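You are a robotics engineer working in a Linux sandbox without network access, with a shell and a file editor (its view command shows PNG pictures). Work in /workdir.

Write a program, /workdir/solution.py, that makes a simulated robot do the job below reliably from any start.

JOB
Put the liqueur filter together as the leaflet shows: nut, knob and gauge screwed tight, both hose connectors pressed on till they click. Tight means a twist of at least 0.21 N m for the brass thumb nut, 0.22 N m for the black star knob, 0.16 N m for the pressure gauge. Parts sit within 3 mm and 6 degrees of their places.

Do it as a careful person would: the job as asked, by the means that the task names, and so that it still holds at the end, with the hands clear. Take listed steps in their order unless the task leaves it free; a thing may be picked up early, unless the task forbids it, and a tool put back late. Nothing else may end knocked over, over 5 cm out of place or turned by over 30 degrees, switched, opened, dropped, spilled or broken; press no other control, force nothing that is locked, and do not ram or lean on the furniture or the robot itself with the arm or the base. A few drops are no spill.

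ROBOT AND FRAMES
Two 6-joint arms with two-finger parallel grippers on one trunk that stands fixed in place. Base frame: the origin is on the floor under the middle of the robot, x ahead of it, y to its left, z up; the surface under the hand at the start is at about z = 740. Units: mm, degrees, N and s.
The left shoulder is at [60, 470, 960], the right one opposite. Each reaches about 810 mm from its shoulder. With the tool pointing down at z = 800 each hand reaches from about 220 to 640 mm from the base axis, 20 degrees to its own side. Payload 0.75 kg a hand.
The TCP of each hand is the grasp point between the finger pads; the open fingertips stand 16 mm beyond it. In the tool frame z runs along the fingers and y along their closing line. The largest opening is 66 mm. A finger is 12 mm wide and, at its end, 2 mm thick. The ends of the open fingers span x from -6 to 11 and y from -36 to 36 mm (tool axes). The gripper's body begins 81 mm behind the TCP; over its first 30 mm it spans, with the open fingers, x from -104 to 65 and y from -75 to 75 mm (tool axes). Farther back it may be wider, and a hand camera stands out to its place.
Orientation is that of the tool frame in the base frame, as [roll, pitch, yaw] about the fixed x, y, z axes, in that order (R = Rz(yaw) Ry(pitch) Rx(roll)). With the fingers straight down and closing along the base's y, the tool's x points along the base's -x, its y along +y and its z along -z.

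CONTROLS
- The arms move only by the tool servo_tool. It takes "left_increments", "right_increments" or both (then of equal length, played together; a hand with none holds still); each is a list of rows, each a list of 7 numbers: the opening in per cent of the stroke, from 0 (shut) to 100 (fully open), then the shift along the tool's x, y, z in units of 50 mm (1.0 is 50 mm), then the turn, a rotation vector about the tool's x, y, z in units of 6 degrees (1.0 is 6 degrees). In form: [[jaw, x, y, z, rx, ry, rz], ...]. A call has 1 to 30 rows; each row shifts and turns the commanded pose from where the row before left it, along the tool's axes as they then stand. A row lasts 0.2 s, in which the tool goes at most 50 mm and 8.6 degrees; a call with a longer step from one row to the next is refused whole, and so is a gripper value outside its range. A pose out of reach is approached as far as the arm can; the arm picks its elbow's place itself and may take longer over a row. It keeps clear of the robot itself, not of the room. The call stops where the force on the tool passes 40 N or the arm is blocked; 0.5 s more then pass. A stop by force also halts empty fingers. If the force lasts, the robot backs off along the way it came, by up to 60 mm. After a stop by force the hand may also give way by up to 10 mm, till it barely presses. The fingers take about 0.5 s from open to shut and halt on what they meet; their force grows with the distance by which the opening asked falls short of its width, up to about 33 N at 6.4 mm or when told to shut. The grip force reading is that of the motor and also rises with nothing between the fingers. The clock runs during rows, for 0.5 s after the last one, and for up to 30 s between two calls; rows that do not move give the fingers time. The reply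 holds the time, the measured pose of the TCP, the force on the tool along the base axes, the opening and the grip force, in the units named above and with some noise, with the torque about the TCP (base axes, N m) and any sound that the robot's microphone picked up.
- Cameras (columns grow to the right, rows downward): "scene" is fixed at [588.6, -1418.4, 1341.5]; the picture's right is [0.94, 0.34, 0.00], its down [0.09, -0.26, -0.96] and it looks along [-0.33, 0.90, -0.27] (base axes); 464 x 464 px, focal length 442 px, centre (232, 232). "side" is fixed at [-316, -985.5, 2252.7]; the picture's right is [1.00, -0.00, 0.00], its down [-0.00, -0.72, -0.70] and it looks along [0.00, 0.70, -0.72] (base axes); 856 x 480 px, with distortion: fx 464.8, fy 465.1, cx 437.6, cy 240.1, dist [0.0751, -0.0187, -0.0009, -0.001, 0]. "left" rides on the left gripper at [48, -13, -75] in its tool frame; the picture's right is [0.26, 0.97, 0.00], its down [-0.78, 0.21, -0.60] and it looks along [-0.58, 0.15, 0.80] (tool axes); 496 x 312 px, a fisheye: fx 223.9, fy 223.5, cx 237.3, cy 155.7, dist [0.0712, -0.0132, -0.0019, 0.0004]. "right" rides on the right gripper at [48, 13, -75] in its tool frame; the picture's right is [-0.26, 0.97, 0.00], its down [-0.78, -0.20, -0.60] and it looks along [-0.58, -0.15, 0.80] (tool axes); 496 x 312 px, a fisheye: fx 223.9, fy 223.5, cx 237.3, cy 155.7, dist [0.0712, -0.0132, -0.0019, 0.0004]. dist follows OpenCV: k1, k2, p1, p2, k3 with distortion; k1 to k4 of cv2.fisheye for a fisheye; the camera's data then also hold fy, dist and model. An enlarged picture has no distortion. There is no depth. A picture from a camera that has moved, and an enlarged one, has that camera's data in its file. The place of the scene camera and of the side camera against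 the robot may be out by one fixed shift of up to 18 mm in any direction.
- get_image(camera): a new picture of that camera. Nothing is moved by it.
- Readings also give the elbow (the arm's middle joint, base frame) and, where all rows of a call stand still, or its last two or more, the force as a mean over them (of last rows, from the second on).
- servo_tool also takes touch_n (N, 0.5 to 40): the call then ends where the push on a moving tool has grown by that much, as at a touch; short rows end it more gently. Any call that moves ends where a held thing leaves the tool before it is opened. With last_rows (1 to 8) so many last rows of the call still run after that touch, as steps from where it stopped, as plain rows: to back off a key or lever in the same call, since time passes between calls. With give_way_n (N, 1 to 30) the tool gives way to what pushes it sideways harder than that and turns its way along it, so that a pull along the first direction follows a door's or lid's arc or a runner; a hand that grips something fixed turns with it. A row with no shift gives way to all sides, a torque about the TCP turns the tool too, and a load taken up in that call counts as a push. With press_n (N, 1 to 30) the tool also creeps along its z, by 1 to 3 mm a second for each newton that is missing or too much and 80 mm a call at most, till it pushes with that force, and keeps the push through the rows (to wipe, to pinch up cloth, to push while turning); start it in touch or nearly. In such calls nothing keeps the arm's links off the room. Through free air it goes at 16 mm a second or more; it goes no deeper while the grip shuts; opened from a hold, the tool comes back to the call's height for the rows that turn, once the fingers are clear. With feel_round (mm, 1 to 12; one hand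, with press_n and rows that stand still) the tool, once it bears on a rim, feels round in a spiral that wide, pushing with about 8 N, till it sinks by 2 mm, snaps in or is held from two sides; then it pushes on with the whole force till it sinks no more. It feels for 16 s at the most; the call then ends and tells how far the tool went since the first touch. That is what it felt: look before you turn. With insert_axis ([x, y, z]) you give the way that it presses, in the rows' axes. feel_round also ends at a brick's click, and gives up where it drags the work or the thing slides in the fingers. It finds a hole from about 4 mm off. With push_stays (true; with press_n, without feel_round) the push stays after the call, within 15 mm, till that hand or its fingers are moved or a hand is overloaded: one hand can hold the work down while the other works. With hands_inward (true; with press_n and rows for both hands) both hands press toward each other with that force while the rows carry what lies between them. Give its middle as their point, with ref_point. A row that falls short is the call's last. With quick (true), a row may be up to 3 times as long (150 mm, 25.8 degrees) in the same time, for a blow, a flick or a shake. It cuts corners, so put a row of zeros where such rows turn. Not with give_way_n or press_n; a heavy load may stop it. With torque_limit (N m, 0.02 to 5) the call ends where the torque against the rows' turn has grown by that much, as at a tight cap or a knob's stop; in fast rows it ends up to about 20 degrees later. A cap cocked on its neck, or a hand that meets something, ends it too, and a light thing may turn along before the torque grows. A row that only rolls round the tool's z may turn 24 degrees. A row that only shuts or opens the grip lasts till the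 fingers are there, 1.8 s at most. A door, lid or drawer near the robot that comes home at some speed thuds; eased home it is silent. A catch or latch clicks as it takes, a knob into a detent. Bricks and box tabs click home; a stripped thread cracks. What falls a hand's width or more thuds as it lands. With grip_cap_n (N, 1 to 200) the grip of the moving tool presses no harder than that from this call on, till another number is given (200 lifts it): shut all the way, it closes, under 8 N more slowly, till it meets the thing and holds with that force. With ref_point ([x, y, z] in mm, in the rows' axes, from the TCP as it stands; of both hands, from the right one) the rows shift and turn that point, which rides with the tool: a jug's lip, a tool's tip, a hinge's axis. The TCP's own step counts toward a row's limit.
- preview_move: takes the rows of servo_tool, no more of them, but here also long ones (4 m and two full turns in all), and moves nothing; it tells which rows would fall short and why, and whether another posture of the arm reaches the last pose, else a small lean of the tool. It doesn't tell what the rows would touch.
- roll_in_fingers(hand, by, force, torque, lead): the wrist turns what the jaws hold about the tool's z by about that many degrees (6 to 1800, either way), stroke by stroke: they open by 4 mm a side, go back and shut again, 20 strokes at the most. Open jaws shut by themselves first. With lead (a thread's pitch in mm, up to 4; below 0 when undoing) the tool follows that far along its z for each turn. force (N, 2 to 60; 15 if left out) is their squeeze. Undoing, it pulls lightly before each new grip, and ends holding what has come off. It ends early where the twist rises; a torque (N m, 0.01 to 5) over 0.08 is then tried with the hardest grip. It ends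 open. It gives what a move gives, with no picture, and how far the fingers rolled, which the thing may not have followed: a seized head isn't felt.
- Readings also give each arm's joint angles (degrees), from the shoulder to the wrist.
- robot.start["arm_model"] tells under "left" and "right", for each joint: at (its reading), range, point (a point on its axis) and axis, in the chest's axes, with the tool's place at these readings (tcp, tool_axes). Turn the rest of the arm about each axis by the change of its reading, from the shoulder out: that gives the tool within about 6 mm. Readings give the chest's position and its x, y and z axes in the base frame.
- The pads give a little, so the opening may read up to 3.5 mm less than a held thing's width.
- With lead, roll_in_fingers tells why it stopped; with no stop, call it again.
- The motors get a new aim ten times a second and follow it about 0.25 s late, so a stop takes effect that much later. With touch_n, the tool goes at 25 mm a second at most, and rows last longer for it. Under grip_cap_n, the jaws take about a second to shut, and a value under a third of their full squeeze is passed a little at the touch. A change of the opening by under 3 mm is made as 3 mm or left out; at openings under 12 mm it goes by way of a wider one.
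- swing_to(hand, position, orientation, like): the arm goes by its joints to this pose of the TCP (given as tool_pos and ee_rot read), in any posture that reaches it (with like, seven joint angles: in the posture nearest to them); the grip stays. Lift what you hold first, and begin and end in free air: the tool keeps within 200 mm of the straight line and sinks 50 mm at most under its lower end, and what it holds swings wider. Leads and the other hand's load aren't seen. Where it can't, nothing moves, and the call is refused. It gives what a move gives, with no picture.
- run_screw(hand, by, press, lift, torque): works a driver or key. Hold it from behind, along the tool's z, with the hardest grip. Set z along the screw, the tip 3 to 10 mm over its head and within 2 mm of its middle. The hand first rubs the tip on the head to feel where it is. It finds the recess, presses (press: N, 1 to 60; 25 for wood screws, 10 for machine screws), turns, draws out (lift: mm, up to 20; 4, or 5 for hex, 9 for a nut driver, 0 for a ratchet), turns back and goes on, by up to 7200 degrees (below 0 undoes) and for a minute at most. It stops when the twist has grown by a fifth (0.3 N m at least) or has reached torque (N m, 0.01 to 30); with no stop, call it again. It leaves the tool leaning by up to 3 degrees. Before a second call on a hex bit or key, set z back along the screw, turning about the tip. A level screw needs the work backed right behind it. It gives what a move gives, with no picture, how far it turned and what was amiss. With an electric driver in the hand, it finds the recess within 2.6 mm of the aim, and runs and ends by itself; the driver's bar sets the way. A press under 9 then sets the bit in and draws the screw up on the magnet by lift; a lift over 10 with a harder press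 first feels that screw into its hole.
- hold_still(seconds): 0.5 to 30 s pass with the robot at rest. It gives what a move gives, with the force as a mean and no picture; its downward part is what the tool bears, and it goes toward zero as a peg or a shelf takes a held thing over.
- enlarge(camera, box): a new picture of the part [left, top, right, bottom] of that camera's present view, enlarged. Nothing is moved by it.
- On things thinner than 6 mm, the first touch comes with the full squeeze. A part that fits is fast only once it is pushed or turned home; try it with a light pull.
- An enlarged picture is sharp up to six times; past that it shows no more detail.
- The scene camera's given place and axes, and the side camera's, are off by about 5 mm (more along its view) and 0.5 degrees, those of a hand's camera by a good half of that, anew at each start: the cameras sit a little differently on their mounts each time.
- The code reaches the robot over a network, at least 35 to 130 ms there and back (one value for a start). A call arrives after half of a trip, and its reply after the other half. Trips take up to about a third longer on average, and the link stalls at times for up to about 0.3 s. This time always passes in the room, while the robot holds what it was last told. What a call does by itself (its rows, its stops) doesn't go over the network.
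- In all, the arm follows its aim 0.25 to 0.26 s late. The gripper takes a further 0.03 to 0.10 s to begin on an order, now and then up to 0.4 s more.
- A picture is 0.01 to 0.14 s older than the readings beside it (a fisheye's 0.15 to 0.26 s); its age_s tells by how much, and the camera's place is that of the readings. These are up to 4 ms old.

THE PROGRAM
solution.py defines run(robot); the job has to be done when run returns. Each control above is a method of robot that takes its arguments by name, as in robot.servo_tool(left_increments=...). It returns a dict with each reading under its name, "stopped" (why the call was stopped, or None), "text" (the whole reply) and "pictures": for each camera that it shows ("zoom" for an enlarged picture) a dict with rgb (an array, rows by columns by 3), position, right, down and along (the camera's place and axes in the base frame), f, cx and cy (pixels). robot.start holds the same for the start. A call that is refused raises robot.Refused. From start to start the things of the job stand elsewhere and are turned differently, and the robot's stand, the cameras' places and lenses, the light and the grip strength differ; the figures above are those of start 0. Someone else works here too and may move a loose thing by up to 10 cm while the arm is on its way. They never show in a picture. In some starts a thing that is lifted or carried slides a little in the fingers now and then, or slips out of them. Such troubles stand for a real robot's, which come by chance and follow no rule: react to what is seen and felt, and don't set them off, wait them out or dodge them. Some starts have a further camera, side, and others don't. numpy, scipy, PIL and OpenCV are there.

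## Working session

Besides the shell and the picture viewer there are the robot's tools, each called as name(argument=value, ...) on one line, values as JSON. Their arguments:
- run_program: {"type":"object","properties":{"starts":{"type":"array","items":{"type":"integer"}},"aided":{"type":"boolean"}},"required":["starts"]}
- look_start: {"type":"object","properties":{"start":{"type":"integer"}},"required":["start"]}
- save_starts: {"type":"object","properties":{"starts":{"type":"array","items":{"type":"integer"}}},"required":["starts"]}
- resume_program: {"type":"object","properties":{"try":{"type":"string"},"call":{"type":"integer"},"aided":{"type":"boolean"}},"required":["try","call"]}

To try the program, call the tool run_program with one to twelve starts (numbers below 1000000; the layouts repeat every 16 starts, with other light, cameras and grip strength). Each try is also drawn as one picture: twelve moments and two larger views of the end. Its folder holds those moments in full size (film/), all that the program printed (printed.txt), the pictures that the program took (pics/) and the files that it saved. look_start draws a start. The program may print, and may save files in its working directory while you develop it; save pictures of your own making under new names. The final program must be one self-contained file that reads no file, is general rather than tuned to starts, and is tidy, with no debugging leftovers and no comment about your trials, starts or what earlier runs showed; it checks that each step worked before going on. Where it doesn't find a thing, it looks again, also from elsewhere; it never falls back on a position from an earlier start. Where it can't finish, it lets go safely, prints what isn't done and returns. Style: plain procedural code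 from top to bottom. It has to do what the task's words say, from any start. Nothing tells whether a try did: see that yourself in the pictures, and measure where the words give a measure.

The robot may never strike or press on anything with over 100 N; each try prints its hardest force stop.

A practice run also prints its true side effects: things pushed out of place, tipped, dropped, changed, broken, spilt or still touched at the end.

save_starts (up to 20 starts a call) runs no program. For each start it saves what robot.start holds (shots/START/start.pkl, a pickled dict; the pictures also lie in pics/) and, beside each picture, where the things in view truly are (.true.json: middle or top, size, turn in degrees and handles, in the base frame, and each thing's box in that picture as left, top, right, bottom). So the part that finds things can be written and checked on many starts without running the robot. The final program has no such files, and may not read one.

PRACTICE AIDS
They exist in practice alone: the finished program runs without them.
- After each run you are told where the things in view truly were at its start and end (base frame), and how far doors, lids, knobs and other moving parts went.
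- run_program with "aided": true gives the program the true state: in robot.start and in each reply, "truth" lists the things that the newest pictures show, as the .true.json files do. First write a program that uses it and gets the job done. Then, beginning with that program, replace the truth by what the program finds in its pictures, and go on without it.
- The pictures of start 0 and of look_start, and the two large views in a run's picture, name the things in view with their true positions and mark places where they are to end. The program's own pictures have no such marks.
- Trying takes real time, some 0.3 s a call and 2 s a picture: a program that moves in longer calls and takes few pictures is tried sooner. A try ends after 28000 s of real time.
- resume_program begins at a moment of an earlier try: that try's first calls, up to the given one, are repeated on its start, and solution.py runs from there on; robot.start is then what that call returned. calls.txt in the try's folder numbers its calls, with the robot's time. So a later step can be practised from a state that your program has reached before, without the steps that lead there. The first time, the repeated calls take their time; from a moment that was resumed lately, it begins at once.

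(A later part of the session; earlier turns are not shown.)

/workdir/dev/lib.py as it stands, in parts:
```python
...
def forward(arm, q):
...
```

View /workdir/dev/v.png

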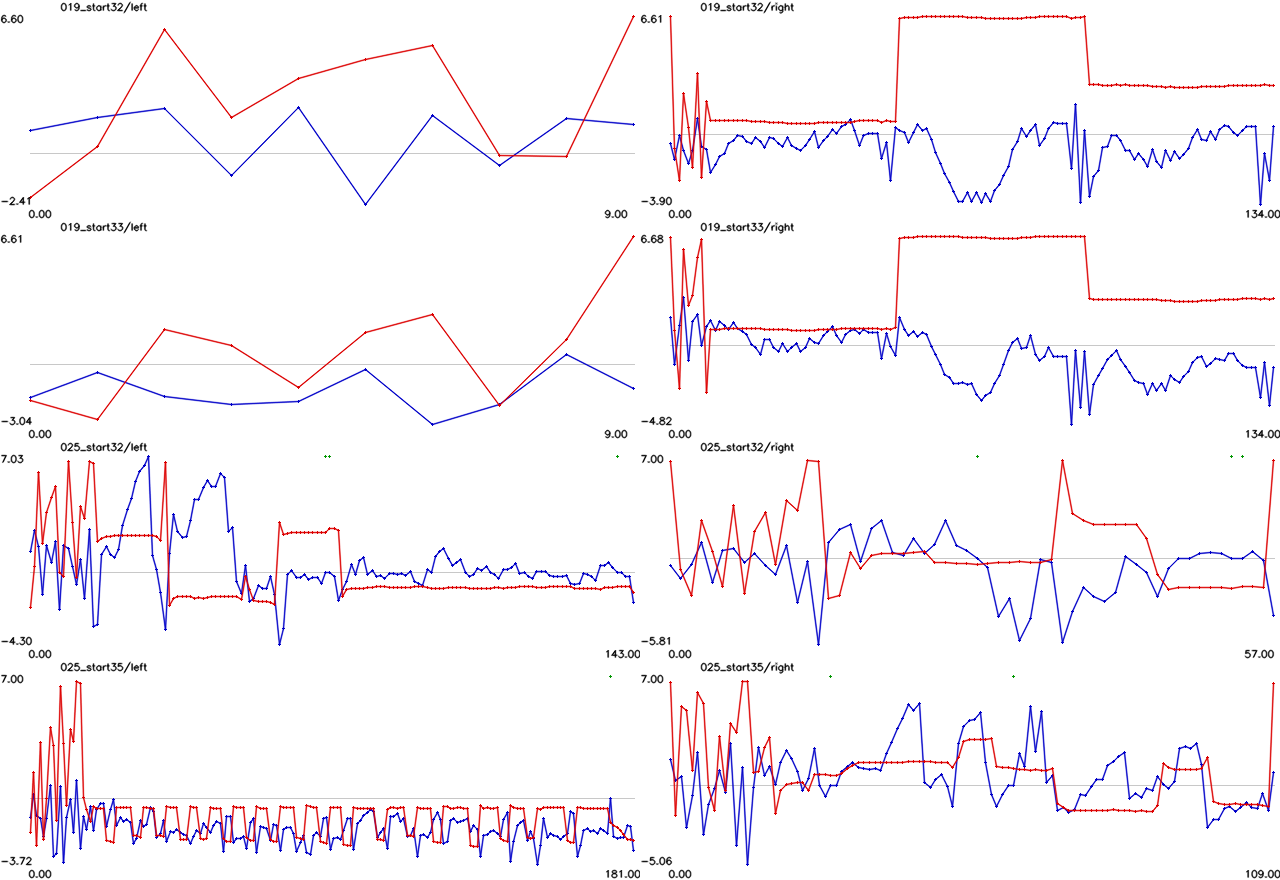

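```bash
cd /workdir/dev; cat > n2.py <<'E'
from off import *
d,n=pickle.load(open('../runs/037_start147/state_0.pkl','rb')); A={a.name:a for a in d['arms']}
def show(run,name,a,b,st=1):
    J=pickle.load(open(f'../runs/{run}/joints.pkl','rb')); L=[j for j in J if j['arm']==name]; arm=A[name]
    for k in range(a,b,st):
        j=L[k]; Ta,Tq=forward(arm,j['aims'][-1]),forward(arm,j['q'])
        print(k,j['chain'][:24],len(j['aims']),'q',j['q'].round(1),'lead',(j['aims'][-1]-j['q']).round(1),'d',(Ta[:3,3]-Tq[:3,3]).round(1),'F',j['F'].round(),j['stop'] and 'STOP' or '')
show('019_start32','right',46,76,2); print()
show('025_start32','left',12,46)
E
python3 n2.py
```

```text
46  10 q [44.6 30.1 67.5 -3.7 85.7 22.8] lead [ 0.3  0.6  0.  -0.2  0.2  0.1] d [-1.7  0.4 -5. ] F [ 0. -0.  1.] 
48  3 q [44.7 30.  67.7 -3.8 85.6 22.4] lead [ 0.3  0.7 -0.2 -0.2  0.3  0.4] d [-1.4  0.7 -5. ] F [ 0. -0.  1.] 
50  3 q [44.6 30.2 67.3 -3.7 85.7 22.2] lead [ 0.3  0.5  0.2 -0.3  0.2  0.6] d [-2.3  0.3 -5.3] F [0. 0. 1.] 
52  1 q [ 19.7  -8.7 125.1  -4.2  65.   -2.5] lead [ 0.   0.2  0.  -0.7  0.3  0.5] d [-0.3 -2.3 -1.1] F [ 0.  1. -0.] 
54  1 q [ 19.6  -8.5 125.4  -3.8  65.1  -2.8] lead [ 0.3  0.5  0.  -1.   0.3  1. ] d [-0.5 -1.9 -2.2] F [-0. -0.  0.] 
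56  1 q [ 19.7  -8.3 125.6  -3.8  65.   -2.6] lead [ 0.5  0.7  0.1 -0.9  0.4  1. ] d [-1.7 -1.1 -3.1] F [-0.  0.  1.] 
58  1 q [ 19.6  -8.1 125.7  -3.8  65.1  -2.7] lead [ 0.6  0.4 -0.1 -0.9  0.4  1.1] d [-0.8 -0.6 -1.4] F [ 1. -0.  1.] 
60  1 q [ 19.6  -8.  125.7  -3.8  65.   -2.7] lead [ 0.4 -0.  -0.4 -1.   0.4  0.9] d [ 1.6 -1.2  2.1] F [0. 1. 0.] 
62  1 q [ 19.6  -8.1 125.7  -3.9  64.9  -2.7] lead [ 0.1 -0.3 -0.6 -1.   0.3  0.7] d [ 3.5 -1.6  4.5] F [-0.  1. -2.] 
64  1 q [ 19.5  -8.7 125.7  -4.1  64.6  -3.1] lead [ 0.1 -0.1 -0.8 -0.9  0.5  0.9] d [ 3.8 -1.1  4.6] F [ 0.  1. -1.] 
66  1 q [ 19.4  -9.2 125.3  -4.2  64.6  -3. ] lead [-0.1 -0.1 -0.7 -0.9  0.4  0.6] d [ 3.8 -2.1  3.9] F [ 1.  1. -1.] 
68  1 q [ 19.   -9.3 125.1  -4.1  64.6  -3.3] lead [ 0.2 -0.4 -0.7 -1.1  0.3  0.7] d [ 4.1 -1.2  5.5] F [ 0.  1. -2.] 
70  1 q [ 18.7  -9.8 124.8  -4.2  64.6  -3.8] lead [ 0.3 -0.2 -0.8 -1.1  0.3  1. ] d [ 4.1 -1.   5.1] F [ 1. -0. -1.] 
72  1 q [ 18.7 -10.  124.8  -4.4  64.4  -3.6] lead [ 0.3 -0.1 -0.7 -0.9  0.5  0.8] d [ 3.  -0.7  4. ] F [ 1.  0. -2.] 
74  1 q [ 18.7 -10.  124.9  -4.4  64.4  -3.6] lead [ 0.4  0.4 -0.5 -0.8  0.5  1. ] d [ 1.4 -0.   0.9] F [ 0. -1.  0.] 

12 travel<overlook<prepare 6 q [34.5  5.1 99.5  0.7 71.5 36.5] lead [-0.4 -0.6  0.2 -0.  -0.1 -0.4] d [0.8 2.7 3.3] F [ 2. -2.  0.] 
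13 travel<overlook<prepare 6 q [12.8 11.  92.5  3.4 72.9 14.3] lead [-0.2  0.2 -0.5 -0.5 -0.2 -0.1] d [3.6 2.2 1.2] F [-3.  1. -1.] 
14 travel<overlook<prepare 7 q [ 23.1 -20.7 126.7   1.3  68.7  25.2] lead [ 0.6 -0.6  0.6 -0.5  0.   0.6] d [-3.4  0.2 -0.6] F [ 2. -0.  1.] 
15 travel<park<take_turn 4 q [ -9.3 -27.3 126.    5.6  78.4  -8.4] lead [ 0.1 -0.4 -0.7 -0.9 -0.1  0.1] d [2.6 2.9 5.1] F [-0. -1. -1.] 
16 travel<reach_round 16 q [48.6 33.  78.8  4.1 70.3 39.5] lead [ 0.1  0.1 -1.1 -0.9  0.2  0.5] d [ 4.8 -2.5  4.5] F [-2.  3.  0.] 
17 glide<reach_round 5 q [48.2 35.7 80.4  4.5 65.5 39.1] lead [-0.5 -0.2  0.4 -0.8 -0.4 -0. ] d [5.2 5.1 0.1] F [ 0. -1.  1.] 
18 glide 6 q [48.1 37.6 81.9  4.2 62.1 39.4] lead [-0.6 -0.2  0.5 -0.8 -0.7  0.4] d [ 5.6  5.1 -0.8] F [ 0. -1.  1.] 
19 set_jaw 4 q [48.1 37.5 82.   4.2 61.9 39.3] lead [-0.6 -0.1  0.4 -0.8 -0.5  0.4] d [ 5.5  5.1 -0.6] F [-0.  0.  6.] 
20 bear 4 q [48.1 37.5 82.1  4.3 61.8 39.4] lead [-0.5 -0.1  0.3 -0.9 -0.2  0.4] d [ 4.8  5.4 -1. ] F [0. 0. 7.] 
21 bear 4 q [48.1 37.5 82.1  4.3 61.8 39.4] lead [-0.6  0.2  0.5 -1.4 -0.4  0.3] d [ 5.2  7.5 -4.3] F [-2. -0.  6.] 
22 bear 6 q [48.1 37.4 82.2  4.2 61.8 39.4] lead [-0.1  1.   0.9 -0.4 -0.3  0.2] d [ -3.4   6.6 -12.7] F [ 0.  1. 13.] 
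23 bear 5 q [48.3 37.4 82.2  3.8 61.7 39.4] lead [-0.6  1.4  1.2 -1.3 -0.2 -0. ] d [ -0.5  13.8 -17.6] F [-1. -1. 17.] 
24 bear 5 q [48.3 37.4 82.2  3.8 61.7 39.4] lead [-0.   1.8  1.4 -0.5 -0.3 -0. ] d [ -7.3  10.8 -21.8] F [ 1.  1. 20.] 
25 bear 6 q [48.5 37.9 82.2  3.4 61.5 39.2] lead [-0.6  1.9  1.8 -1.5 -0.1 -0.2] d [ -3.6  18.6 -23.9] F [ 1. -3. 19.] 
26 bear 6 q [48.5 37.9 82.2  3.3 61.4 39. ] lead [-0.1  2.6  2.  -0.5 -0.7  0. ] d [ -9.9  14.6 -30.6] F [ 0.  1. 26.] 
27 bear 5 q [48.4 37.9 82.2  3.4 61.3 38.8] lead [-0.4  2.8  2.1 -1.4 -0.5  0.2] d [ -7.2  19.5 -32.3] F [-2.  1. 28.] 
28 bear 5 q [48.5 37.9 82.2  3.2 61.4 39. ] lead [-0.   2.9  2.3 -0.5 -0.1 -0. ] d [-13.4  17.8 -33.4] F [ 2. -1. 30.] 
29 bear<relax 12 q [48.3 37.9 82.1  3.9 61.5 39. ] lead [ 0.  -0.4  0.3 -0.3 -0.3  0.6] d [0.8 0.5 2. ] F [1. 1. 1.] 
30 set_jaw 3 q [48.3 38.  82.1  4.2 61.6 39.3] lead [ 0.  -0.   0.1 -0.3 -0.  -0.2] d [0.6 0.8 0.1] F [-0.  1.  1.] 
31 glide 6 q [48.2 33.9 79.5  4.7 68.9 39.5] lead [-0.4 -1.4 -0.4 -0.4 -0.  -0.5] d [ 6.6 -0.5 13.9] F [-0.  1. -1.] 
32 travel<park<take_turn 13 q [-10.  -28.7 126.6   5.9  78.   -8.7] lead [ 0.4  0.2 -0.8 -1.   0.  -0.1] d [2.7 2.6 3. ] F [1. 0. 0.] 
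33 travel<reach_round 19 q [44.5 53.6 40.3 -4.7 82.8 58.7] lead [ 0.4 -0.4  0.9 -0.6 -1.   0.3] d [-0.9 -2.2  0. ] F [-5.  5. -0.] 
34 glide<reach_round 5 q [43.2 54.8 44.3 -4.2 77.2 58.9] lead [-0.  -0.8  2.3 -0.5 -1.6  0.1] d [-0.3  3.2 -3.3] F [ 0. -0.  1.] 
35 glide 6 q [42.9 56.5 45.3 -4.2 73.8 58.3] lead [-0.2 -0.4  1.6 -0.8 -1.  -0.5] d [ 1.2  5.1 -4. ] F [ 1. -1.  1.] 
36 settle 2 q [42.9 56.6 45.5 -4.7 73.5 58.2] lead [-0.2 -0.5  1.3 -0.8 -0.7 -0.4] d [ 1.2  5.1 -2. ] F [ 0. -2.  1.] 
37 set_jaw 4 q [42.9 56.6 45.5 -4.7 73.7 58.2] lead [-0.2 -0.5  1.4 -0.8 -0.8 -0.4] d [ 1.7  5.1 -1.5] F [-3.  1.  2.] 
38 bear 6 q [42.8 56.7 45.3 -4.4 73.8 58. ] lead [ 0.5 -0.   2.  -0.1 -0.5 -0.3] d [ -8.2   1.9 -10. ] F [1. 0. 6.] 
39 bear 5 q [42.9 57.2 44.7 -4.5 74.2 57.9] lead [-0.2 -0.2  2.8 -0.9 -1.  -0.2] d [ -3.4   9.3 -12.2] F [-2.  1.  7.] 
40 bear 6 q [42.9 57.  45.2 -4.6 73.7 58. ] lead [ 0.3  0.7  2.7  0.1 -0.2 -0.3] d [-12.5   7.5 -21.9] F [ 6. -4. 13.] 
41 bear 5 q [42.9 57.4 44.7 -4.6 74.  58. ] lead [-0.1  0.6  3.2 -0.5 -2.1 -0.3] d [ -5.3   8.9 -23.1] F [-4.  2. 16.] 
42 bear 7 q [42.9 57.2 45.1 -4.5 73.7 57.9] lead [ 0.3  1.7  3.5  0.2 -0.6 -0.3] d [-17.1  10.3 -34.8] F [ 3. -2. 18.] 
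43 bear 6 q [43.  57.3 45.6 -4.7 72.9 57.9] lead [-0.3  2.3  3.2 -0.5 -0.8 -0.4] d [-11.5  17.  -39.5] F [ 1. -3. 26.] 
44 bear 6 q [43.  57.3 45.6 -4.8 73.  57.9] lead [ 0.5  2.5  3.2  0.5 -1.3 -0.3] d [-18.2   7.8 -41.5] F [-3.  4. 25.] 
45 bear 6 q [43.1 57.4 45.6 -4.8 73.1 58. ] lead [-0.2  2.9  3.7 -0.5 -0.4 -0.4] d [-16.7  20.  -47.6] F [ 1. -3. 26.] 
```

```bash
cd /workdir; grep -nE "^(TURN|BASE|DONE|TIGHT|TROUBLE)" runs/037_start147/log.txt | awk -F: '$1>420' | cut -c1-150; sed -n 1060,1100p runs/037_start147/log.txt | cut -c1-150
```

```text
623:TIGHT False 28 0.07
669:TIGHT False 77 0.07
717:TIGHT False 100 0.07
763:TIGHT False 77 0.07
792:TIGHT True 76 0.07
816:TIGHT True 74 0.07
820:BASE (array([495.2, -47.9, 739.6]), np.float64(13.3), array([-0.01,  0.  ])) ([491.0, -54.0, 819.0], 13.0)
823:DONE 8 brass thumb nut 1233
838:BASE (array([493.3, -48.4, 740.2]), np.float64(13.4), array([-0.,  0.])) ([491.0, -54.0, 819.0], 13.0)
862:BASE (array([494.8, -47.4, 739.9]), np.float64(13.3), array([-0.,  0.])) ([491.0, -54.0, 819.0], 13.0)
865:DONE 9 clear filter bell 1292
879:BASE (array([494.5, -49. , 740.2]), np.float64(13.0), array([-0.,  0.])) ([491.0, -54.0, 819.0], 13.0)
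895:TURN right 16 330.0 450.0
897:BASE (array([494.3, -48.6, 739.5]), np.float64(13.6), array([0., 0.])) ([491.0, -54.0, 819.0], 13.0)
1093:TIGHT True 115 0.11
1106:TIGHT True 74 0.11
1110:BASE (array([494.7, -48.6, 740.5]), np.float64(13.4), array([ 0., -0.])) ([491.0, -54.0, 819.0], 12.0)
1113:DONE 10 black star knob 1704
1146:BASE (array([495.5, -47.9, 741. ]), np.float64(13.1), array([0., 0.])) ([491.0, -54.0, 819.0], 12.0)
1164:TURN left 45 618.0 657.0
1166:BASE (array([495.8, -47.5, 740.7]), np.float64(13.2), array([0., 0.])) ([491.0, -54.0, 819.0], 12.0)
1307:TIGHT False 40 0.09
1351:TIGHT False 44 0.09
1422:TIGHT False 40 0.1
1464:TIGHT False 41 0.1
1585:TIGHT True 40 0.1
1631:TIGHT False 45 0.1
1884:TIGHT False 41 0.08
1891:TROUBLE the arm was stopped on its way settle<screw<fit_in
1897:TROUBLE the arm was stopped on its way glide<leave<free_hands
1909:BASE (array([459.2, -48.1, 739.9]), np.float64(36.6), array([0., 0.])) ([455.0, -53.0, 819.0], 36.0)
1911:TURN left 24 573.0 636.0
1913:BASE (array([459.1, -47.9, 740.4]), np.float64(36.7), array([0., 0.])) ([455.0, -53.0, 819.0], 36.0)
1926:TIGHT True 10 0.08
1945:TIGHT True 69 0.08
1949:BASE (array([458.9, -47.1, 740.8]), np.float64(36.9), array([0., 0.])) ([455.0, -53.0, 819.0], 36.0)
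1952:DONE 11 pressure gauge 2615
1967:BASE (array([457. , -46.5, 740.5]), np.float64(37.3), array([-0.,  0.])) ([455.0, -53.0, 819.0], 36.0)
1983:BASE (array([458.8, -48.4, 740.5]), np.float64(36.7), array([-0.,  0.])) ([455.0, -53.0, 819.0], 36.0)
1999:BASE (array([458.9, -48.1, 740.1]), np.float64(36.6), array([-0.01,  0.  ])) ([455.0, -53.0, 819.0], 36.0)
2002:DONE 12 red hose connector 2685
2015:BASE (array([458.9, -46.9, 741. ]), np.float64(36.8), array([ 0., -0.])) ([455.0, -53.0, 819.0], 36.0)
2034:BASE (array([458.7, -47.7, 738.7]), np.float64(36.7), array([ 0., -0.])) ([455.0, -53.0, 819.0], 36.0)
2062:BASE (array([458.6, -47.9, 739.4]), np.float64(36.9), array([0., 0.])) ([455.0, -53.0, 819.0], 36.0)
2065:DONE 13 blue hose connector 2778
  1071 1650s r turn<screw<fit_in r20 T[ -1.9   2.3 170.5] F[-3. -4. -1.] Tz-0.09 w35.9  
TWIST 0.08 q6 0.08 hand -15.8 T [-0.08 -0.11  0.08] F [-3.4 -4.  -0.8] 
  1072 1651s r weigh<screw<fit_in r1 T[ -1.7   2.6 170.5] F[-4. -5.  0.] Tz0.02 w35.9  
  1073 1653s r set_jaw<screw<fit_in r3 T[ -2.8   1.7 171.1] F[-4. -5. -1.] Tz0.03 w45.8  
  1074 1657s r turn<screw<fit_in r16 T[  0.7  -2.5 173.9] F[-6. -5. -1.] Tz0.02 w45.8  
  1075 1658s r settle<screw<fit_in r3 T[  0.5  -2.6 173.8] F[-5. -4. -1.] Tz0.06 w45.8  
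  1076 1659s r settle<screw<fit_in r3 T[ -0.3  -1.9 171.5] F[-6. -4. -1.] Tz-0.01 w45.8  
  1077 1660s r set_jaw<screw<fit_in r3 T[  1.9  -1.8 171.2] F[-4. -3. -0.] Tz-0.10 w36.3  
  1078 1661s r weigh<screw<fit_in r1 T[  1.8  -2.  171.2] F[-4. -2.  2.] Tz-0.10 w36.3  
  1079 1670s r turn<screw<fit_in r20 T[ -1.    1.9 170.4] F[-3. -4.  2.] Tz-0.15 w36.3  
TWIST 0.16 q6 0.15 hand -15.8 T [-0.05 -0.16  0.16] F [-3.3 -3.9  1.5] 
  1080 1671s r weigh<screw<fit_in r1 T[ -0.9   2.1 170.3] F[-5. -4.  0.] Tz-0.10 w36.3  
  1081 1672s r set_jaw<screw<fit_in r3 T[ -1.7   1.5 171.3] F[-4. -5. -2.] Tz0.02 w45.3  
  1082 1676s r turn<screw<fit_in r16 T[  0.9  -3.2 170.1] F[-5. -4. -1.] Tz0.03 w45.3  
  1083 1678s r steer<settle<screw r2 T[  1.5  -2.5 170.9] F[-7. -5. -1.] Tz0.02 w45.3  
  1084 1678s r steer<settle<screw r2 T[  0.8  -1.6 171.1] F[-4. -2.  0.] Tz0.00 w45.3  
  1085 1680s r set_jaw<screw<fit_in r3 T[  1.7  -1.5 171.3] F[-3. -2.  0.] Tz-0.02 w36.8  
  1086 1681s r weigh<screw<fit_in r1 T[  1.6  -1.6 171.3] F[-4. -3.  4.] Tz0.03 w36.8  
  1087 1682s r turn<screw<fit_in r21 T[  1.   -1.5 171.3] F[-2. -1. -4.] Tz0.17 w36.8 row 3 (right hand): the torque grew by the amount asked; the com
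  1088 1683s r turn<tighten<screw r1 T[  0.6  -1.9 170.9] F[5. 4. 6.] Tz-0.23 w36.8  
TWIST 0.24 q6 0.23 hand 92.5 T [ 0.1  -0.02  0.23] F [4.6 4.2 5.7] yaw -72 z 895 base 13
  1090 1684s r turn<tighten<screw r1 T[  0.4  -1.8 171. ] F[5. 3. 5.] Tz-0.22 w36.8  
TWIST 0.28 q6 0.22 hand 90.7 T [-0.05  0.13  0.26] F [5.4 3.4 4.6] yaw -74 z 895 base 13
  1092 1685s r turn<tighten<screw r1 T[  0.3  -1.8 171. ] F[6. 5. 4.] Tz-0.28 w36.8  
TWIST 0.35 q6 0.28 hand 89.1 T [0.01 0.14 0.33] F [5.5 5.2 4.2] yaw -75 z 895 base 13
  1094 1686s r turn<tighten<screw r1 T[  0.3  -1.8 171. ] F[6. 5. 5.] Tz-0.31 w36.8  
TWIST 0.38 q6 0.31 hand 87.3 T [0.01 0.14 0.36] F [6.1 4.9 4.9] yaw -77 z 895 base 13
  1096 1687s r turn<tighten<screw r1 T[  0.2  -1.8 171. ] F[5. 4. 5.] Tz-0.43 w36.8  
TWIST 0.42 q6 0.43 hand 85.8 T [-0.03 -0.12  0.41] F [4.8 3.8 5.3] yaw -79 z 895 base 13
  1098 1688s r turn<tighten<screw r1 T[  0.1  -1.7 171. ] F[6. 4. 5.] Tz-0.37 w36.8  
TWIST 0.47 q6 0.38 hand 84.2 T [0.04 0.22 0.45] F [5.6 4.3 5.2] yaw -80 z 895 base 13
  1100 1688s r turn<tighten<screw r1 T[  0.1  -1.7 171. ] F[6. 5. 4.] Tz-0.43 w36.8  
TWIST 0.52 q6 0.44 hand 82.7 T [0.09 0.17 0.5 ] F [5.8 4.7 4.2] yaw -81 z 895 base 13
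TIGHT True 115 0.11
  1102 1690s r weigh<screw<fit_in r1 T[ -0.1  -1.7 170.8] F[7. 5. 1.] Tz-0.22 w36.8  
  1103 1691s r set_jaw<screw<fit_in r3 T[ -0.3  -1.7 170.5] F[-1. -1. -0.] Tz0.05 w46.0  
  1104 1692s r turn<screw<fit_in r4 T[  0.2  -3.8 168.7] F[ 5.  5. -1.] Tz-0.03 w46.0  
  1105 1694s r settle<screw<fit_in r3 T[ -0.8  -4.6 168.4] F[-0. -1. -2.] Tz-0.02 w46.0  
  1106 1695s r settle<screw<fit_in r3 T[  0.6  -1.3 172.2] F[ 3.  3. -1.] Tz0.00 w46.0  
  1107 1696s r steer<settle<screw r2 T[ -2.   -0.8 171.5] F[ 1.  1. -1.] Tz0.02 w46.0  
  1108 1697s r set_jaw<screw<fit_in r3 T[ -1.3  -1.6 171.4] F[ 1.  0. -1.] Tz-0.14 w36.3  
```

```bash
cd /workdir; sed -n 1164,1200p runs/037_start147/log.txt | cut -c1-130; echo ...;  sed -n 1560,1590p runs/037_start147/log.txt | grep TWIST | cut -c1-130; echo ...; sed -n 1632,1846p runs/037_start147/log.txt | grep -E "set_jaw.*w3[0-9]|set_jaw.*w4[0-4]|turn<screw.*w[34][0-9]" | cut -c1-130
```

```text
TURN left 45 618.0 657.0
  1167 1789s l travel<reach_round<screw r6 T[ 55.5  85.9 105.1] F[ 3. -3. -1.] Tz-0.03 w56.1  
BASE (array([495.8, -47.5, 740.7]), np.float64(13.2), array([0., 0.])) ([491.0, -54.0, 819.0], 12.0)
  1169 1791s l glide<reach_round<screw r6 T[62.4 60.2 79.8] F[-4.  3.  1.] Tz-0.00 w56.1  
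PIN pressure gauge m0.52 s0.80 (array([-0.3, -0.7,  3.8]), np.float64(0.2)) err[ 3.6  6.9 -1.2] tilt 0.2/0 true on base [66.1 32. 
  1171 1793s l glide<reach_round<screw r7 T[64.3 38.5 58.9] F[-4.  3.  1.] Tz0.03 w56.1  
  1172 1794s l set_jaw<screw<fit_in r3 T[64.2 38.3 59. ] F[-3.  2.  1.] Tz0.01 w49.2  
  1173 1796s l turn<screw<fit_in r3 T[64.1 35.3 58.2] F[ 5. -2. -2.] Tz-0.00 w49.2  
  1174 1797s l settle<screw<fit_in r3 T[64.2 36.6 58.2] F[ 4. -3. -3.] Tz0.00 w49.2  
  1175 1798s l settle<screw<fit_in r3 T[62.8 37.2 60.4] F[ 3. -2. -2.] Tz0.03 w49.2  
  1176 1800s l set_jaw<screw<fit_in r3 T[62.6 37.2 60.4] F[ 5. -4. -1.] Tz0.02 w38.4  
  1177 1800s l weigh<screw<fit_in r1 T[62.6 37.2 60.4] F[ 6. -4.  0.] Tz0.03 w38.4  
  1178 1804s l turn<screw<fit_in r7 T[67.1 38.6 60.5] F[-2.  2.  4.] Tz0.12 w38.6  
TWIST 0.10 q6 -0.13 hand -89.1 T [-0.14 -0.26  0.09] F [-2.3  2.3  3.7] 
  1179 1805s l weigh<screw<fit_in r1 T[67.  38.6 60.5] F[-2.  2.  1.] Tz0.19 w38.6  
  1180 1806s l set_jaw<screw<fit_in r3 T[65.8 38.3 61. ] F[-1.  1.  0.] Tz-0.01 w48.8  
  1181 1808s l turn<screw<fit_in r6 T[61.6 36.4 59.7] F[ 4. -3. -3.] Tz0.03 w48.8  
  1182 1809s l steer<settle<screw r2 T[62.1 36.7 59.8] F[ 2. -2. -1.] Tz-0.06 w48.8  
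  1183 1811s l set_jaw<screw<fit_in r3 T[62.8 37.2 60.1] F[ 4. -2. -0.] Tz-0.20 w38.4  
  1184 1812s l weigh<screw<fit_in r1 T[62.7 37.2 60.1] F[ 5. -4.  1.] Tz-0.20 w38.4  
  1185 1814s l turn<screw<fit_in r7 T[66.2 38.5 60. ] F[ 0. -2.  2.] Tz-0.05 w38.4  
TWIST 0.10 q6 0.05 hand -88.5 T [ 0.05 -0.03  0.1 ] F [ 0.5 -2.3  1.8] 
  1186 1814s l weigh<screw<fit_in r1 T[66.2 38.4 60. ] F[-1.  1. -0.] Tz0.21 w38.4  
  1187 1816s l set_jaw<screw<fit_in r3 T[66.1 38.8 58.4] F[ 2. -1. -1.] Tz0.03 w48.5  
  1188 1818s l turn<screw<fit_in r10 T[61.1 36.8 59.9] F[ 4. -3. -2.] Tz0.00 w48.5  
  1189 1819s l steer<settle<screw r2 T[61.2 38.5 59.3] F[ 2. -2. -2.] Tz0.03 w48.5  
  1190 1820s l steer<settle<screw r2 T[62.9 37.7 60.5] F[ 4. -2. -2.] Tz0.01 w48.5  
  1191 1822s l set_jaw<screw<fit_in r3 T[62.5 37.6 60.4] F[ 3. -2. -0.] Tz0.02 w38.4  
  1192 1823s l weigh<screw<fit_in r1 T[62.5 37.6 60.5] F[ 3. -2. -0.] Tz0.00 w38.4  
  1193 1825s l turn<screw<fit_in r7 T[66.3 38.4 60.6] F[-3.  3.  4.] Tz0.09 w38.4  
TWIST 0.08 q6 -0.10 hand -89.1 T [-0.04 -0.2   0.07] F [-3.1  2.8  3.7] 
  1194 1826s l weigh<screw<fit_in r1 T[66.3 38.3 60.6] F[ 2. -2.  0.] Tz0.21 w38.4  
  1195 1827s l set_jaw<screw<fit_in r3 T[64.9 37.3 60.9] F[ 2. -1. -1.] Tz0.06 w49.5  
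  1196 1830s l turn<screw<fit_in r10 T[60.8 37.4 59.5] F[ 4. -2. -1.] Tz0.01 w49.5  
  1197 1831s l settle<screw<fit_in r3 T[60.8 38.2 59.5] F[ 4. -2. -2.] Tz-0.00 w49.5  
  1198 1832s l settle<screw<fit_in r3 T[62.7 37.4 60.3] F[ 2. -1. -0.] Tz-0.01 w49.5  
  1199 1834s l set_jaw<screw<fit_in r3 T[62.8 37.2 60.4] F[1. 0. 2.] Tz-0.10 w38.4  
...
TWIST 0.13 q6 0.09 hand -90.7 T [-0.03 -0.04  0.18] F [7.2 4.6 2.2] 
TWIST 0.24 q6 -0.02 hand -55.9 T [ 0.44 -0.01  0.18] F [-10.4  14.1   6.5] yaw 130 z 785 base 19
TWIST 0.27 q6 -0.09 hand -58.6 T [ 0.43 -0.19  0.21] F [-9.  11.5  5.9] yaw 127 z 785 base 19
TWIST 0.27 q6 -0.27 hand -61.8 T [ 0.48 -0.46  0.21] F [-10.9  13.7   6.4] yaw 124 z 785 base 19
TWIST 0.42 q6 -0.24 hand -65.3 T [ 0.84 -0.41  0.31] F [-11.7  13.8   7.3] yaw 120 z 785 base 19
TWIST 0.37 q6 -0.27 hand -69.1 T [ 0.76 -0.47  0.28] F [-9.9 12.8  4. ] yaw 116 z 785 base 19
...
  1605 2232s l turn<screw<fit_in r10 T[45.5 34.  54.5] F[ 5. -2. -0.] Tz-0.05 w48.5  
  1610 2238s l set_jaw<screw<fit_in r3 T[47.6 36.4 53.1] F[ 4. -2. -1.] Tz-0.03 w37.3  
  1612 2241s l turn<screw<fit_in r7 T[43.5 36.5 53.1] F[-5.  5.  0.] Tz-0.00 w37.3  
  1615 2245s l turn<screw<fit_in r6 T[44.2 34.7 53.8] F[ 5. -2. -2.] Tz-0.07 w49.0  
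  1620 2251s l set_jaw<screw<fit_in r3 T[47.4 36.5 53.8] F[ 3. -1. -0.] Tz0.04 w37.7  
  1622 2254s l turn<screw<fit_in r8 T[43.2 36.  54.1] F[-3.  3. -2.] Tz0.06 w37.7  
  1625 2258s l turn<screw<fit_in r6 T[44.1 34.  56.1] F[ 5. -1. -1.] Tz-0.07 w48.3  
  1630 2265s l set_jaw<screw<fit_in r3 T[45.8 38.4 51.1] F[1. 1. 0.] Tz0.00 w37.5  
  1632 2269s l turn<screw<fit_in r8 T[43.1 38.3 51.2] F[ 0.  2. -5.] Tz-0.22 w37.5  
  1635 2273s l turn<screw<fit_in r7 T[43.7 34.4 55.7] F[ 4. -2.  0.] Tz-0.04 w49.0  
  1640 2279s l set_jaw<screw<fit_in r3 T[45.7 38.6 51.2] F[3. 0. 1.] Tz-0.02 w37.5  
  1642 2282s l turn<screw<fit_in r8 T[43.  38.6 51.1] F[-2.  3. -4.] Tz-0.21 w37.5  
  1645 2287s l turn<screw<fit_in r7 T[43.1 34.5 56.6] F[ 6. -1. -1.] Tz0.10 w49.0  
  1650 2293s l set_jaw<screw<fit_in r3 T[44.6 39.2 49.5] F[ 5. -3. -0.] Tz-0.18 w37.0  
  1652 2297s l turn<screw<fit_in r8 T[42.1 39.4 49.4] F[-0.  3. -4.] Tz-0.18 w37.0  
  1655 2301s l turn<screw<fit_in r7 T[42.3 34.9 56.1] F[ 6. -2. -1.] Tz0.05 w49.5  
  1660 2308s l set_jaw<screw<fit_in r3 T[45.  38.9 50.9] F[ 3. -1. -0.] Tz0.08 w37.3  
  1662 2312s l turn<screw<fit_in r8 T[41.8 38.5 51.2] F[ 0.  2. -5.] Tz-0.18 w37.3  
  1665 2316s l turn<screw<fit_in r7 T[41.1 35.3 55.4] F[ 5. -1. -1.] Tz0.07 w49.7  
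  1670 2323s l set_jaw<screw<fit_in r3 T[43.9 39.8 48.7] F[ 4. -1. -0.] Tz0.09 w36.8  
  1672 2327s l turn<screw<fit_in r8 T[40.5 39.5 49.1] F[ 0.  2. -4.] Tz-0.28 w36.8  
  1675 2332s l turn<screw<fit_in r7 T[40.7 35.  53.6] F[ 6. -1. -2.] Tz0.08 w49.2  
  1680 2338s l set_jaw<screw<fit_in r3 T[43.6 40.3 49.5] F[ 6. -2. -1.] Tz0.13 w37.0  
  1682 2342s l turn<screw<fit_in r8 T[39.8 39.8 49.9] F[ 0.  2. -4.] Tz-0.23 w36.8  
  1685 2346s l turn<screw<fit_in r7 T[40.6 35.3 55.2] F[ 6. -2. -1.] Tz0.10 w49.2  
  1690 2353s l set_jaw<screw<fit_in r3 T[41.9 41.5 46.2] F[ 6. -2. -0.] Tz0.12 w36.1  
  1692 2357s l turn<screw<fit_in r8 T[37.5 40.2 46.6] F[-1.  4. -5.] Tz-0.13 w36.1  
  1695 2361s l turn<screw<fit_in r7 T[39.3 35.5 52.5] F[ 5.  0. -0.] Tz-0.01 w49.0  
  1700 2368s l set_jaw<screw<fit_in r3 T[41.8 41.5 46.4] F[ 5. -3. -0.] Tz0.09 w36.1  
  1702 2371s l turn<screw<fit_in r8 T[37.1 40.7 47.5] F[-0.  4. -8.] Tz0.00 w36.1  
  1705 2375s l turn<screw<fit_in r7 T[38.8 36.  54.2] F[ 7. -1. -1.] Tz0.08 w49.5  
  1710 2382s l set_jaw<screw<fit_in r3 T[41.8 40.7 46.6] F[ 5. -2. -0.] Tz0.08 w35.4  
  1712 2385s l turn<screw<fit_in r8 T[34.  39.2 48. ] F[-3.  5. -8.] Tz-0.14 w35.6  
  1715 2390s l turn<screw<fit_in r7 T[38.1 35.8 52.3] F[ 6. -2.  0.] Tz0.17 w49.0  
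  1720 2396s l set_jaw<screw<fit_in r3 T[40.7 41.9 46.9] F[ 4. -1.  0.] Tz0.17 w35.9  
  1722 2400s l turn<screw<fit_in r8 T[33.1 39.5 48. ] F[-1.  4. -8.] Tz-0.36 w35.6  
  1725 2404s l turn<screw<fit_in r7 T[38.  35.4 53.5] F[ 6. -1. -1.] Tz0.07 w49.0  
  1730 2411s l set_jaw<screw<fit_in r3 T[39.4 43.6 46.8] F[ 5. -1. -0.] Tz0.09 w36.1  
  1732 2414s l turn<screw<fit_in r8 T[32.6 40.8 47.7] F[-1.  5. -9.] Tz-0.15 w35.9  
  1735 2419s l turn<screw<fit_in r8 T[36.9 37.1 52.8] F[ 7. -1. -1.] Tz0.08 w49.2  
  1740 2425s l set_jaw<screw<fit_in r3 T[40.1 41.6 46.5] F[4. 1. 1.] Tz0.22 w35.6  
  1742 2429s l turn<screw<fit_in r8 T[31.  40.4 48. ] F[-1.  5. -9.] Tz-0.17 w35.4  
  1745 2433s l turn<screw<fit_in r8 T[36.7 36.5 53.1] F[ 7. -1.  1.] Tz0.11 w49.0  
  1750 2440s l set_jaw<screw<fit_in r3 T[39.7 42.2 46.7] F[3. 0. 2.] Tz0.16 w35.6  
  1752 2444s l turn<screw<fit_in r8 T[29.5 40.2 48.2] F[-3.  4. -9.] Tz-0.27 w35.4  
  1755 2448s l turn<screw<fit_in r8 T[34.2 37.6 50. ] F[ 5. -1. -0.] Tz0.11 w49.9  
  1760 2455s l set_jaw<screw<fit_in r3 T[40.4 40.9 47. ] F[ 5. -1.  4.] Tz0.14 w35.2  
  1762 2458s l turn<screw<fit_in r8 T[27.4 39.8 50. ] F[-2.  5. -9.] Tz-0.20 w35.4  
  1765 2463s l turn<screw<fit_in r8 T[33.4 38.2 49.9] F[ 5. -0. -1.] Tz0.10 w49.9  
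  1770 2469s l set_jaw<screw<fit_in r3 T[39.2 42.  46.9] F[ 7. -3.  2.] Tz0.38 w35.2  
  1772 2472s l turn<screw<fit_in r8 T[25.9 39.8 49.8] F[ -2.   5. -10.] Tz-0.15 w35.2  
  1775 2477s l turn<screw<fit_in r9 T[33.1 37.8 50.5] F[ 6. -1.  1.] Tz0.14 w49.7  
  1780 2484s l set_jaw<screw<fit_in r3 T[38.8 42.5 47.1] F[ 6. -2.  3.] Tz0.29 w35.2  
  1782 2487s l turn<screw<fit_in r8 T[24.6 39.4 50.9] F[ -1.   4. -10.] Tz-0.15 w35.0  
  1785 2492s l turn<screw<fit_in r9 T[33.  38.2 50.8] F[ 8. -1.  0.] Tz0.15 w49.5  
  1790 2499s l set_jaw<screw<fit_in r3 T[37.5 44.1 47.1] F[ 5. -1.  5.] Tz0.20 w35.4  
  1792 2502s l turn<screw<fit_in r8 T[24.5 40.7 50.3] F[ -4.   7. -10.] Tz-0.36 w35.4  
  1795 2507s l turn<screw<fit_in r9 T[33.4 37.1 52.3] F[ 7. -1.  1.] Tz0.16 w49.9  
```

```bash
cd /workdir; sed -n 1200,1300p runs/037_start147/log.txt | grep -vE "TWIST|weigh" | cut -c1-120
```

```text
  1199 1834s l set_jaw<screw<fit_in r3 T[62.8 37.2 60.4] F[1. 0. 2.] Tz-0.10 w38.4  
  1201 1838s l turn<screw<fit_in r7 T[65.9 37.2 60.7] F[-3.  3.  5.] Tz0.10 w38.4  
  1203 1840s l set_jaw<screw<fit_in r3 T[65.  37.1 60.8] F[-3.  2.  1.] Tz0.01 w49.5  
  1204 1842s l turn<screw<fit_in r6 T[61.8 37.3 58.7] F[ 4. -1. -2.] Tz0.00 w49.2  
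  1205 1843s l steer<settle<screw r2 T[62.3 37.2 59.2] F[ 4. -2. -2.] Tz0.01 w49.2  
  1206 1844s l set_jaw<screw<fit_in r3 T[62.9 37.1 59.3] F[ 4. -2. -0.] Tz0.02 w38.4  
  1208 1848s l turn<screw<fit_in r7 T[65.7 38.2 59. ] F[-4.  4.  5.] Tz0.20 w38.4  
  1210 1850s l set_jaw<screw<fit_in r3 T[65.1 38.  59.5] F[-0.  0.  1.] Tz0.07 w48.5  
  1211 1852s l turn<screw<fit_in r6 T[60.  38.  57.3] F[ 4. -2. -2.] Tz0.04 w48.5  
  1212 1854s l settle<screw<fit_in r3 T[59.8 38.3 57.2] F[ 2. -1. -2.] Tz0.01 w48.5  
  1213 1855s l settle<screw<fit_in r3 T[61.2 38.9 57.3] F[ 1. -0. -2.] Tz-0.00 w48.5  
  1214 1856s l settle<screw<fit_in r3 T[61.6 37.8 59.4] F[ 0.  1. -2.] Tz0.02 w48.3  
  1215 1857s l steer<settle<screw r2 T[63.4 36.5 61.6] F[ 2.  0. -2.] Tz0.03 w48.3  
  1216 1858s l steer<settle<screw r2 T[63.6 36.7 61.9] F[ 0. -0. -2.] Tz0.01 w48.5  
  1217 1859s l steer<settle<screw r2 T[62.5 37.  61. ] F[ 0. -0. -2.] Tz-0.03 w48.5  
  1218 1861s l set_jaw<screw<fit_in r3 T[62.6 37.1 61. ] F[ 1.  0. -0.] Tz0.07 w38.6  
  1220 1863s l turn<screw<fit_in r7 T[65.4 37.7 60.7] F[-7.  6.  5.] Tz0.16 w38.6  
  1222 1866s l set_jaw<screw<fit_in r3 T[65.9 35.6 62.5] F[-4.  3.  1.] Tz0.01 w48.5  
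  1223 1868s l turn<screw<fit_in r6 T[64.7 35.6 64.6] F[ 4. -2. -1.] Tz0.04 w48.5  
  1224 1869s l settle<screw<fit_in r3 T[65.  35.7 63.7] F[ 4. -2. -1.] Tz0.00 w48.3  
  1225 1870s l settle<screw<fit_in r3 T[61.7 37.8 59.9] F[ 3. -1. -1.] Tz-0.04 w48.3  
  1226 1871s l set_jaw<screw<fit_in r3 T[62.1 37.9 59.8] F[ 4. -1. -0.] Tz-0.10 w38.4  
  1228 1874s l turn<screw<fit_in r7 T[65.5 38.3 59.4] F[-5.  6.  6.] Tz0.28 w38.4  
  1230 1876s l set_jaw<screw<fit_in r3 T[64.3 37.1 55.6] F[ 3. -1.  0.] Tz-0.01 w48.5  
  1231 1878s l turn<screw<fit_in r6 T[62.4 36.8 59.6] F[ 3. -1. -2.] Tz0.03 w48.3  
  1232 1880s l set_jaw<screw<fit_in r3 T[62.8 36.9 60. ] F[ 4. -2. -0.] Tz-0.04 w38.4  
  1234 1884s l turn<screw<fit_in r7 T[64.4 37.8 60.3] F[-2.  2.  2.] Tz0.19 w38.4  
  1236 1886s l set_jaw<screw<fit_in r3 T[64.  36.7 61.8] F[-0.  1.  0.] Tz0.04 w49.5  
  1237 1888s l turn<screw<fit_in r9 T[62.1 38.  59.6] F[ 4. -1. -2.] Tz0.05 w49.2  
  1238 1890s l set_jaw<screw<fit_in r3 T[62.6 38.2 59.8] F[ 5. -2. -0.] Tz-0.05 w38.4  
  1240 1894s l turn<screw<fit_in r7 T[64.2 38.9 59.8] F[-5.  5.  4.] Tz0.28 w38.4  
  1242 1896s l set_jaw<screw<fit_in r3 T[60.9 36.3 58.9] F[ 1. -0. -0.] Tz0.04 w49.5  
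  1243 1899s l turn<screw<fit_in r9 T[62.  38.1 59.1] F[ 3. -1. -1.] Tz0.02 w49.2  
  1244 1900s l steer<settle<screw r2 T[62.2 38.  59.3] F[ 3. -1. -2.] Tz0.09 w49.2  
  1245 1901s l steer<settle<screw r2 T[62.3 37.9 59.3] F[ 3.  1. -2.] Tz0.09 w49.2  
  1246 1902s l set_jaw<screw<fit_in r3 T[62.4 37.8 59.5] F[ 4. -2. -0.] Tz-0.04 w38.4  
  1248 1905s l turn<screw<fit_in r7 T[63.7 38.4 59.5] F[-3.  4.  4.] Tz0.20 w38.6  
  1250 1907s l set_jaw<screw<fit_in r3 T[60.8 36.9 59.7] F[ 3. -1. -0.] Tz0.01 w48.5  
  1251 1910s l turn<screw<fit_in r9 T[61.  38.4 58.9] F[ 4. -1. -1.] Tz0.01 w48.3  
  1252 1911s l settle<screw<fit_in r3 T[61.4 38.7 58.6] F[ 4. -1. -1.] Tz0.02 w48.3  
  1253 1912s l settle<screw<fit_in r3 T[62.4 38.8 59.8] F[ 4. -1. -1.] Tz0.03 w48.3  
  1254 1913s l steer<settle<screw r2 T[62.6 38.4 60.3] F[ 2.  2. -3.] Tz0.09 w48.1  
  1255 1915s l set_jaw<screw<fit_in r3 T[62.3 37.8 60.5] F[ 4. -0. -1.] Tz-0.03 w38.4  
  1257 1918s l turn<screw<fit_in r7 T[63.2 37.8 60.5] F[-5.  5.  7.] Tz0.08 w38.4  
  1259 1920s l set_jaw<screw<fit_in r3 T[59.7 33.5 60.2] F[ 1. -0.  1.] Tz-0.02 w49.5  
  1260 1922s l turn<screw<fit_in r6 T[63.2 37.8 58.8] F[ 3.  0. -2.] Tz0.06 w49.2  
  1261 1923s l steer<settle<screw r2 T[62.9 37.9 58.8] F[ 5. -1. -3.] Tz-0.02 w49.0  
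  1262 1924s l steer<settle<screw r2 T[62.7 37.9 58.6] F[ 3.  1. -3.] Tz0.12 w49.0  
  1263 1925s l steer<settle<screw r2 T[62.7 38.  58.5] F[ 1.  3. -1.] Tz0.07 w49.0  
  1264 1926s l steer<settle<screw r2 T[62.9 38.1 58.4] F[ 2.  2. -3.] Tz0.10 w49.2  
  1265 1928s l set_jaw<screw<fit_in r3 T[62.7 37.9 58.5] F[ 3.  1. -0.] Tz0.07 w38.4  
  1267 1930s l turn<screw<fit_in r7 T[62.7 38.4 58.4] F[-2.  2.  5.] Tz0.01 w38.4 row 3 (left hand): the torque grew by 
  1268 1930s l turn<tighten<screw r1 T[62.2 38.6 58.8] F[2. 1. 3.] Tz-0.19 w38.4  
  1270 1931s l turn<tighten<screw r1 T[62.2 38.7 58.8] F[0. 1. 3.] Tz-0.19 w38.4  
  1272 1932s l turn<tighten<screw r1 T[62.4 38.5 58.7] F[-0.  3.  4.] Tz-0.17 w38.4  
  1274 1933s l turn<tighten<screw r1 T[62.4 38.5 58.7] F[1. 2. 3.] Tz-0.15 w38.4  
  1276 1934s l turn<tighten<screw r1 T[62.4 38.5 58.8] F[1. 1. 3.] Tz-0.13 w38.4  
  1278 1935s l turn<tighten<screw r1 T[62.4 38.4 58.7] F[0. 2. 3.] Tz0.04 w38.4  
  1280 1936s l turn<tighten<screw r1 T[62.4 38.5 58.7] F[-0.  2.  4.] Tz-0.15 w38.4  
  1282 1937s l turn<tighten<screw r1 T[62.5 38.4 58.7] F[-2.  3.  4.] Tz-0.11 w38.4  
  1284 1938s l turn<tighten<screw r1 T[62.5 38.4 58.7] F[0. 2. 3.] Tz-0.08 w38.4  
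  1286 1939s l turn<tighten<screw r1 T[62.8 38.4 58.5] F[-2.  3.  4.] Tz-0.14 w38.4  
  1288 1940s l turn<tighten<screw r1 T[62.8 38.3 58.6] F[-2.  3.  3.] Tz-0.09 w38.4  
  1290 1941s l turn<tighten<screw r1 T[62.9 38.4 58.5] F[-1.  3.  3.] Tz-0.15 w38.4  
```

```bash
cd /workdir; grep -nE "^(TURN|TIGHT)" runs/037_start150/log.txt | cut -c1-100; sed -n 935,975p runs/037_start150/log.txt | grep -vE "TWIST|weigh" | cut -c1-170; grep -n "force" runs/037_start150/log.txt | cut -c1-200
```

```text
352:TURN right 0 243.0 579.0
442:TIGHT True 167 0.07
468:TIGHT True 74 0.07
535:TURN right 0 243.0 579.0
620:TIGHT True 185 0.08
631:TIGHT True 74 0.08
669:TURN left 34 594.0 648.0
773:TIGHT False 44 0.1
818:TIGHT False 59 0.1
862:TIGHT False 41 0.1
908:TIGHT False 59 0.1
958:TIGHT False 41 0.09
977:TURN left 24 582.0 636.0
1071:TIGHT False 17 0.09
1091:TIGHT True 60 0.09
1103:TIGHT True 59 0.09
  965 1261s l turn<tighten<screw r1 T[65.2 36.3 59.6] F[1. 0. 1.] Tz-0.22 w38.5  
  967 1262s l turn<tighten<screw r1 T[65.3 36.3 59.6] F[1. 1. 0.] Tz-0.24 w38.5  
  969 1262s l turn<tighten<screw r1 T[65.1 36.2 59.7] F[ 2. -2.  1.] Tz-0.29 w38.6  
  971 1263s l turn<tighten<screw r1 T[65.3 36.1 59.6] F[-0.  1.  0.] Tz-0.08 w38.5  
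  973 1264s l turn<tighten<screw r1 T[65.2 36.  59.4] F[ 1. -2.  0.] Tz-0.31 w38.5  
  975 1265s l turn<tighten<screw r1 T[65.  36.5 59.5] F[ 2. -5.  0.] Tz-0.30 w38.5  
  977 1266s l turn<tighten<screw r1 T[64.6 36.9 59.3] F[11. -9. -2.] Tz-0.45 w38.5  
  979 1267s l turn<tighten<screw r1 T[64.1 37.1 59.7] F[ 15. -14.  -8.] Tz-0.50 w38.8  
  981 1267s l turn<tighten<screw r1 T[63.9 37.1 58.7] F[ 23. -20.  -6.] Tz-0.48 w39.0  
  983 1268s l turn<tighten<screw r1 T[64.1 37.3 58.2] F[-4.  4. -0.] Tz0.13 w39.5 row 1 (left hand): the force on the tool passed its limit at 40 N (the readings are from
  985 1270s l turn<tighten<screw r3 T[62.1 43.2 58. ] F[1. 0. 0.] Tz0.05 w39.6 row 3 (left hand): the arm was blocked; the commanded pose is now the measured one 
TIGHT False 41 0.09
  988 1272s l set_jaw<screw<fit_in r3 T[61.3 40.6 60. ] F[ 1. -1. -1.] Tz-0.02 w49.6  
  989 1275s l turn<screw<fit_in r67 T[-11.8 105.8 405.3] F[ 2. -2.  2.] Tz0.00 w49.6 left hand out of reach, approached as far as the arm can 
  990 1278s l settle<screw<fit_in r11 T[ 70.   22.3 184.1] F[-5.  4. -1.] Tz0.00 w49.6  
  991 1279s l settle<screw<fit_in r3 T[ 85.2  22.3 181.9] F[-4.  3. -1.] Tz0.03 w49.6  
  992 1280s l settle<screw<fit_in r3 T[ 87.   22.3 181.6] F[-5.  4. -1.] Tz0.04 w49.6  
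  993 1281s l settle<screw<fit_in r3 T[ 74.7  24.7 175.1] F[ 4. -3. -0.] Tz-0.03 w49.6  
  994 1283s l set_jaw<screw<fit_in r3 T[ 74.4  24.9 174.4] F[ 3. -3.  0.] Tz0.03 w0.0  
TROUBLE it isn't between the fingers check_grip<screw<fit_in
  995 1284s l bear<relax<free_hands r4 T[ 75.5  24.6 174.3] F[ 1. -0. -1.] Tz0.02 w0.0  
  996 1286s l set_jaw<free_hands r3 T[ 75.6  24.2 175.4] F[-1.  1. -1.] Tz0.02 w10.0  
  997 1288s l glide<leave<free_hands r7 T[ 89.5  55.7 229.9] F[ 0. -0. -1.] Tz0.04 w10.0  
  998 1293s l travel<park<take_turn r24 T[-100.1  518.3  273.7] F[ 1. -0.  0.] Tz0.02 w10.0  
  999 1296s r travel<look_down_on<find_base r15 T[-55.9 -65.8 340.2] F[-3. -3. -2.] Tz-0.03 w48.3  
  1000 1298s r set_jaw<look_down_on<find_base r3 T[-55.7 -65.5 340.3] F[-1. -2. -1.] Tz-0.07 w66.0  
  1002 1301s r travel<look_down_on<sightings_of r8 T[ 84.8 -21.3 175.9] F[-4. -3. -1.] Tz-0.07 w66.0  
BASE (array([396.2, -12.1, 739.9]), np.float64(4.5), array([0., 0.])) ([397.0, -10.0, 819.0], 5.0)
136:  219 323s l creep<thread_on<put_on r10 P[  0.9  -1.7 116.8] F[-1.  2. -0.] Tz0.02 w42.6 row 10 (left hand): the force on the tool changed by as much as was asked; the commanded p 
176:  256 372s l creep<thread_on<put_on r10 P[  1.4  -3.1 118.1] F[ 2. -2.  4.] Tz-0.02 w42.4 row 10 (left hand): the force on the tool changed by as much as was asked; the commanded p 
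221:  298 424s l creep<thread_on<put_on r9 P[ -0.1  -1.2 115.4] F[-1.  1.  0.] Tz0.01 w41.9 row 9 (left hand): the force on the tool changed by as much as was asked; the commanded po 
256:  331 471s l glide<lower<slide_down r12 P[  0.   -0.1 152.9] F[-1.  3. -1.] Tz0.01 w42.8 row 5 (left hand): the force on the tool changed by as much as was asked; the commanded po 
262:  337 481s l creep<thread_on<put_on r9 P[ -0.2   0.2 116. ] F[0. 0. 1.] Tz0.01 w42.8 row 7 (left hand): the force on the tool changed by as much as was asked; the commanded po 
307:  380 550s l creep<thread_on<put_on r8 P[ -0.6  -0.2 115.4] F[-1.  2. -2.] Tz-0.03 w42.7 row 8 (left hand): the force on the tool changed by as much as was asked; the commanded po 
662:  707 1045s r creep<thread_on<put_on r10 P[66.7 31.2 31.2] F[-1. -2.  2.] Tz-0.15 w38.3 row 10 (right hand): the force on the tool changed by as much as was asked; the commanded  
954:  983 1268s l turn<tighten<screw r1 T[64.1 37.3 58.2] F[-4.  4. -0.] Tz0.13 w39.5 row 1 (left hand): the force on the tool passed its limit at 40 N (the readings are from a 
1137:  1153 1485s r creep<thread_on<put_on r10 P[-65.4 -28.8  31.8] F[-1.  1. -1.] Tz-0.02 w20.7 row 10 (right hand): the force on the tool changed by as much as was asked; the commanded  
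1198:  1212 1564s r creep<thread_on<put_on r9 P[ 66.1 -28.4  37.1] F[-0.  0. -0.] Tz0.00 w20.8 row 8 (right hand): the force on the tool changed by as much as was asked; the commanded p 
```

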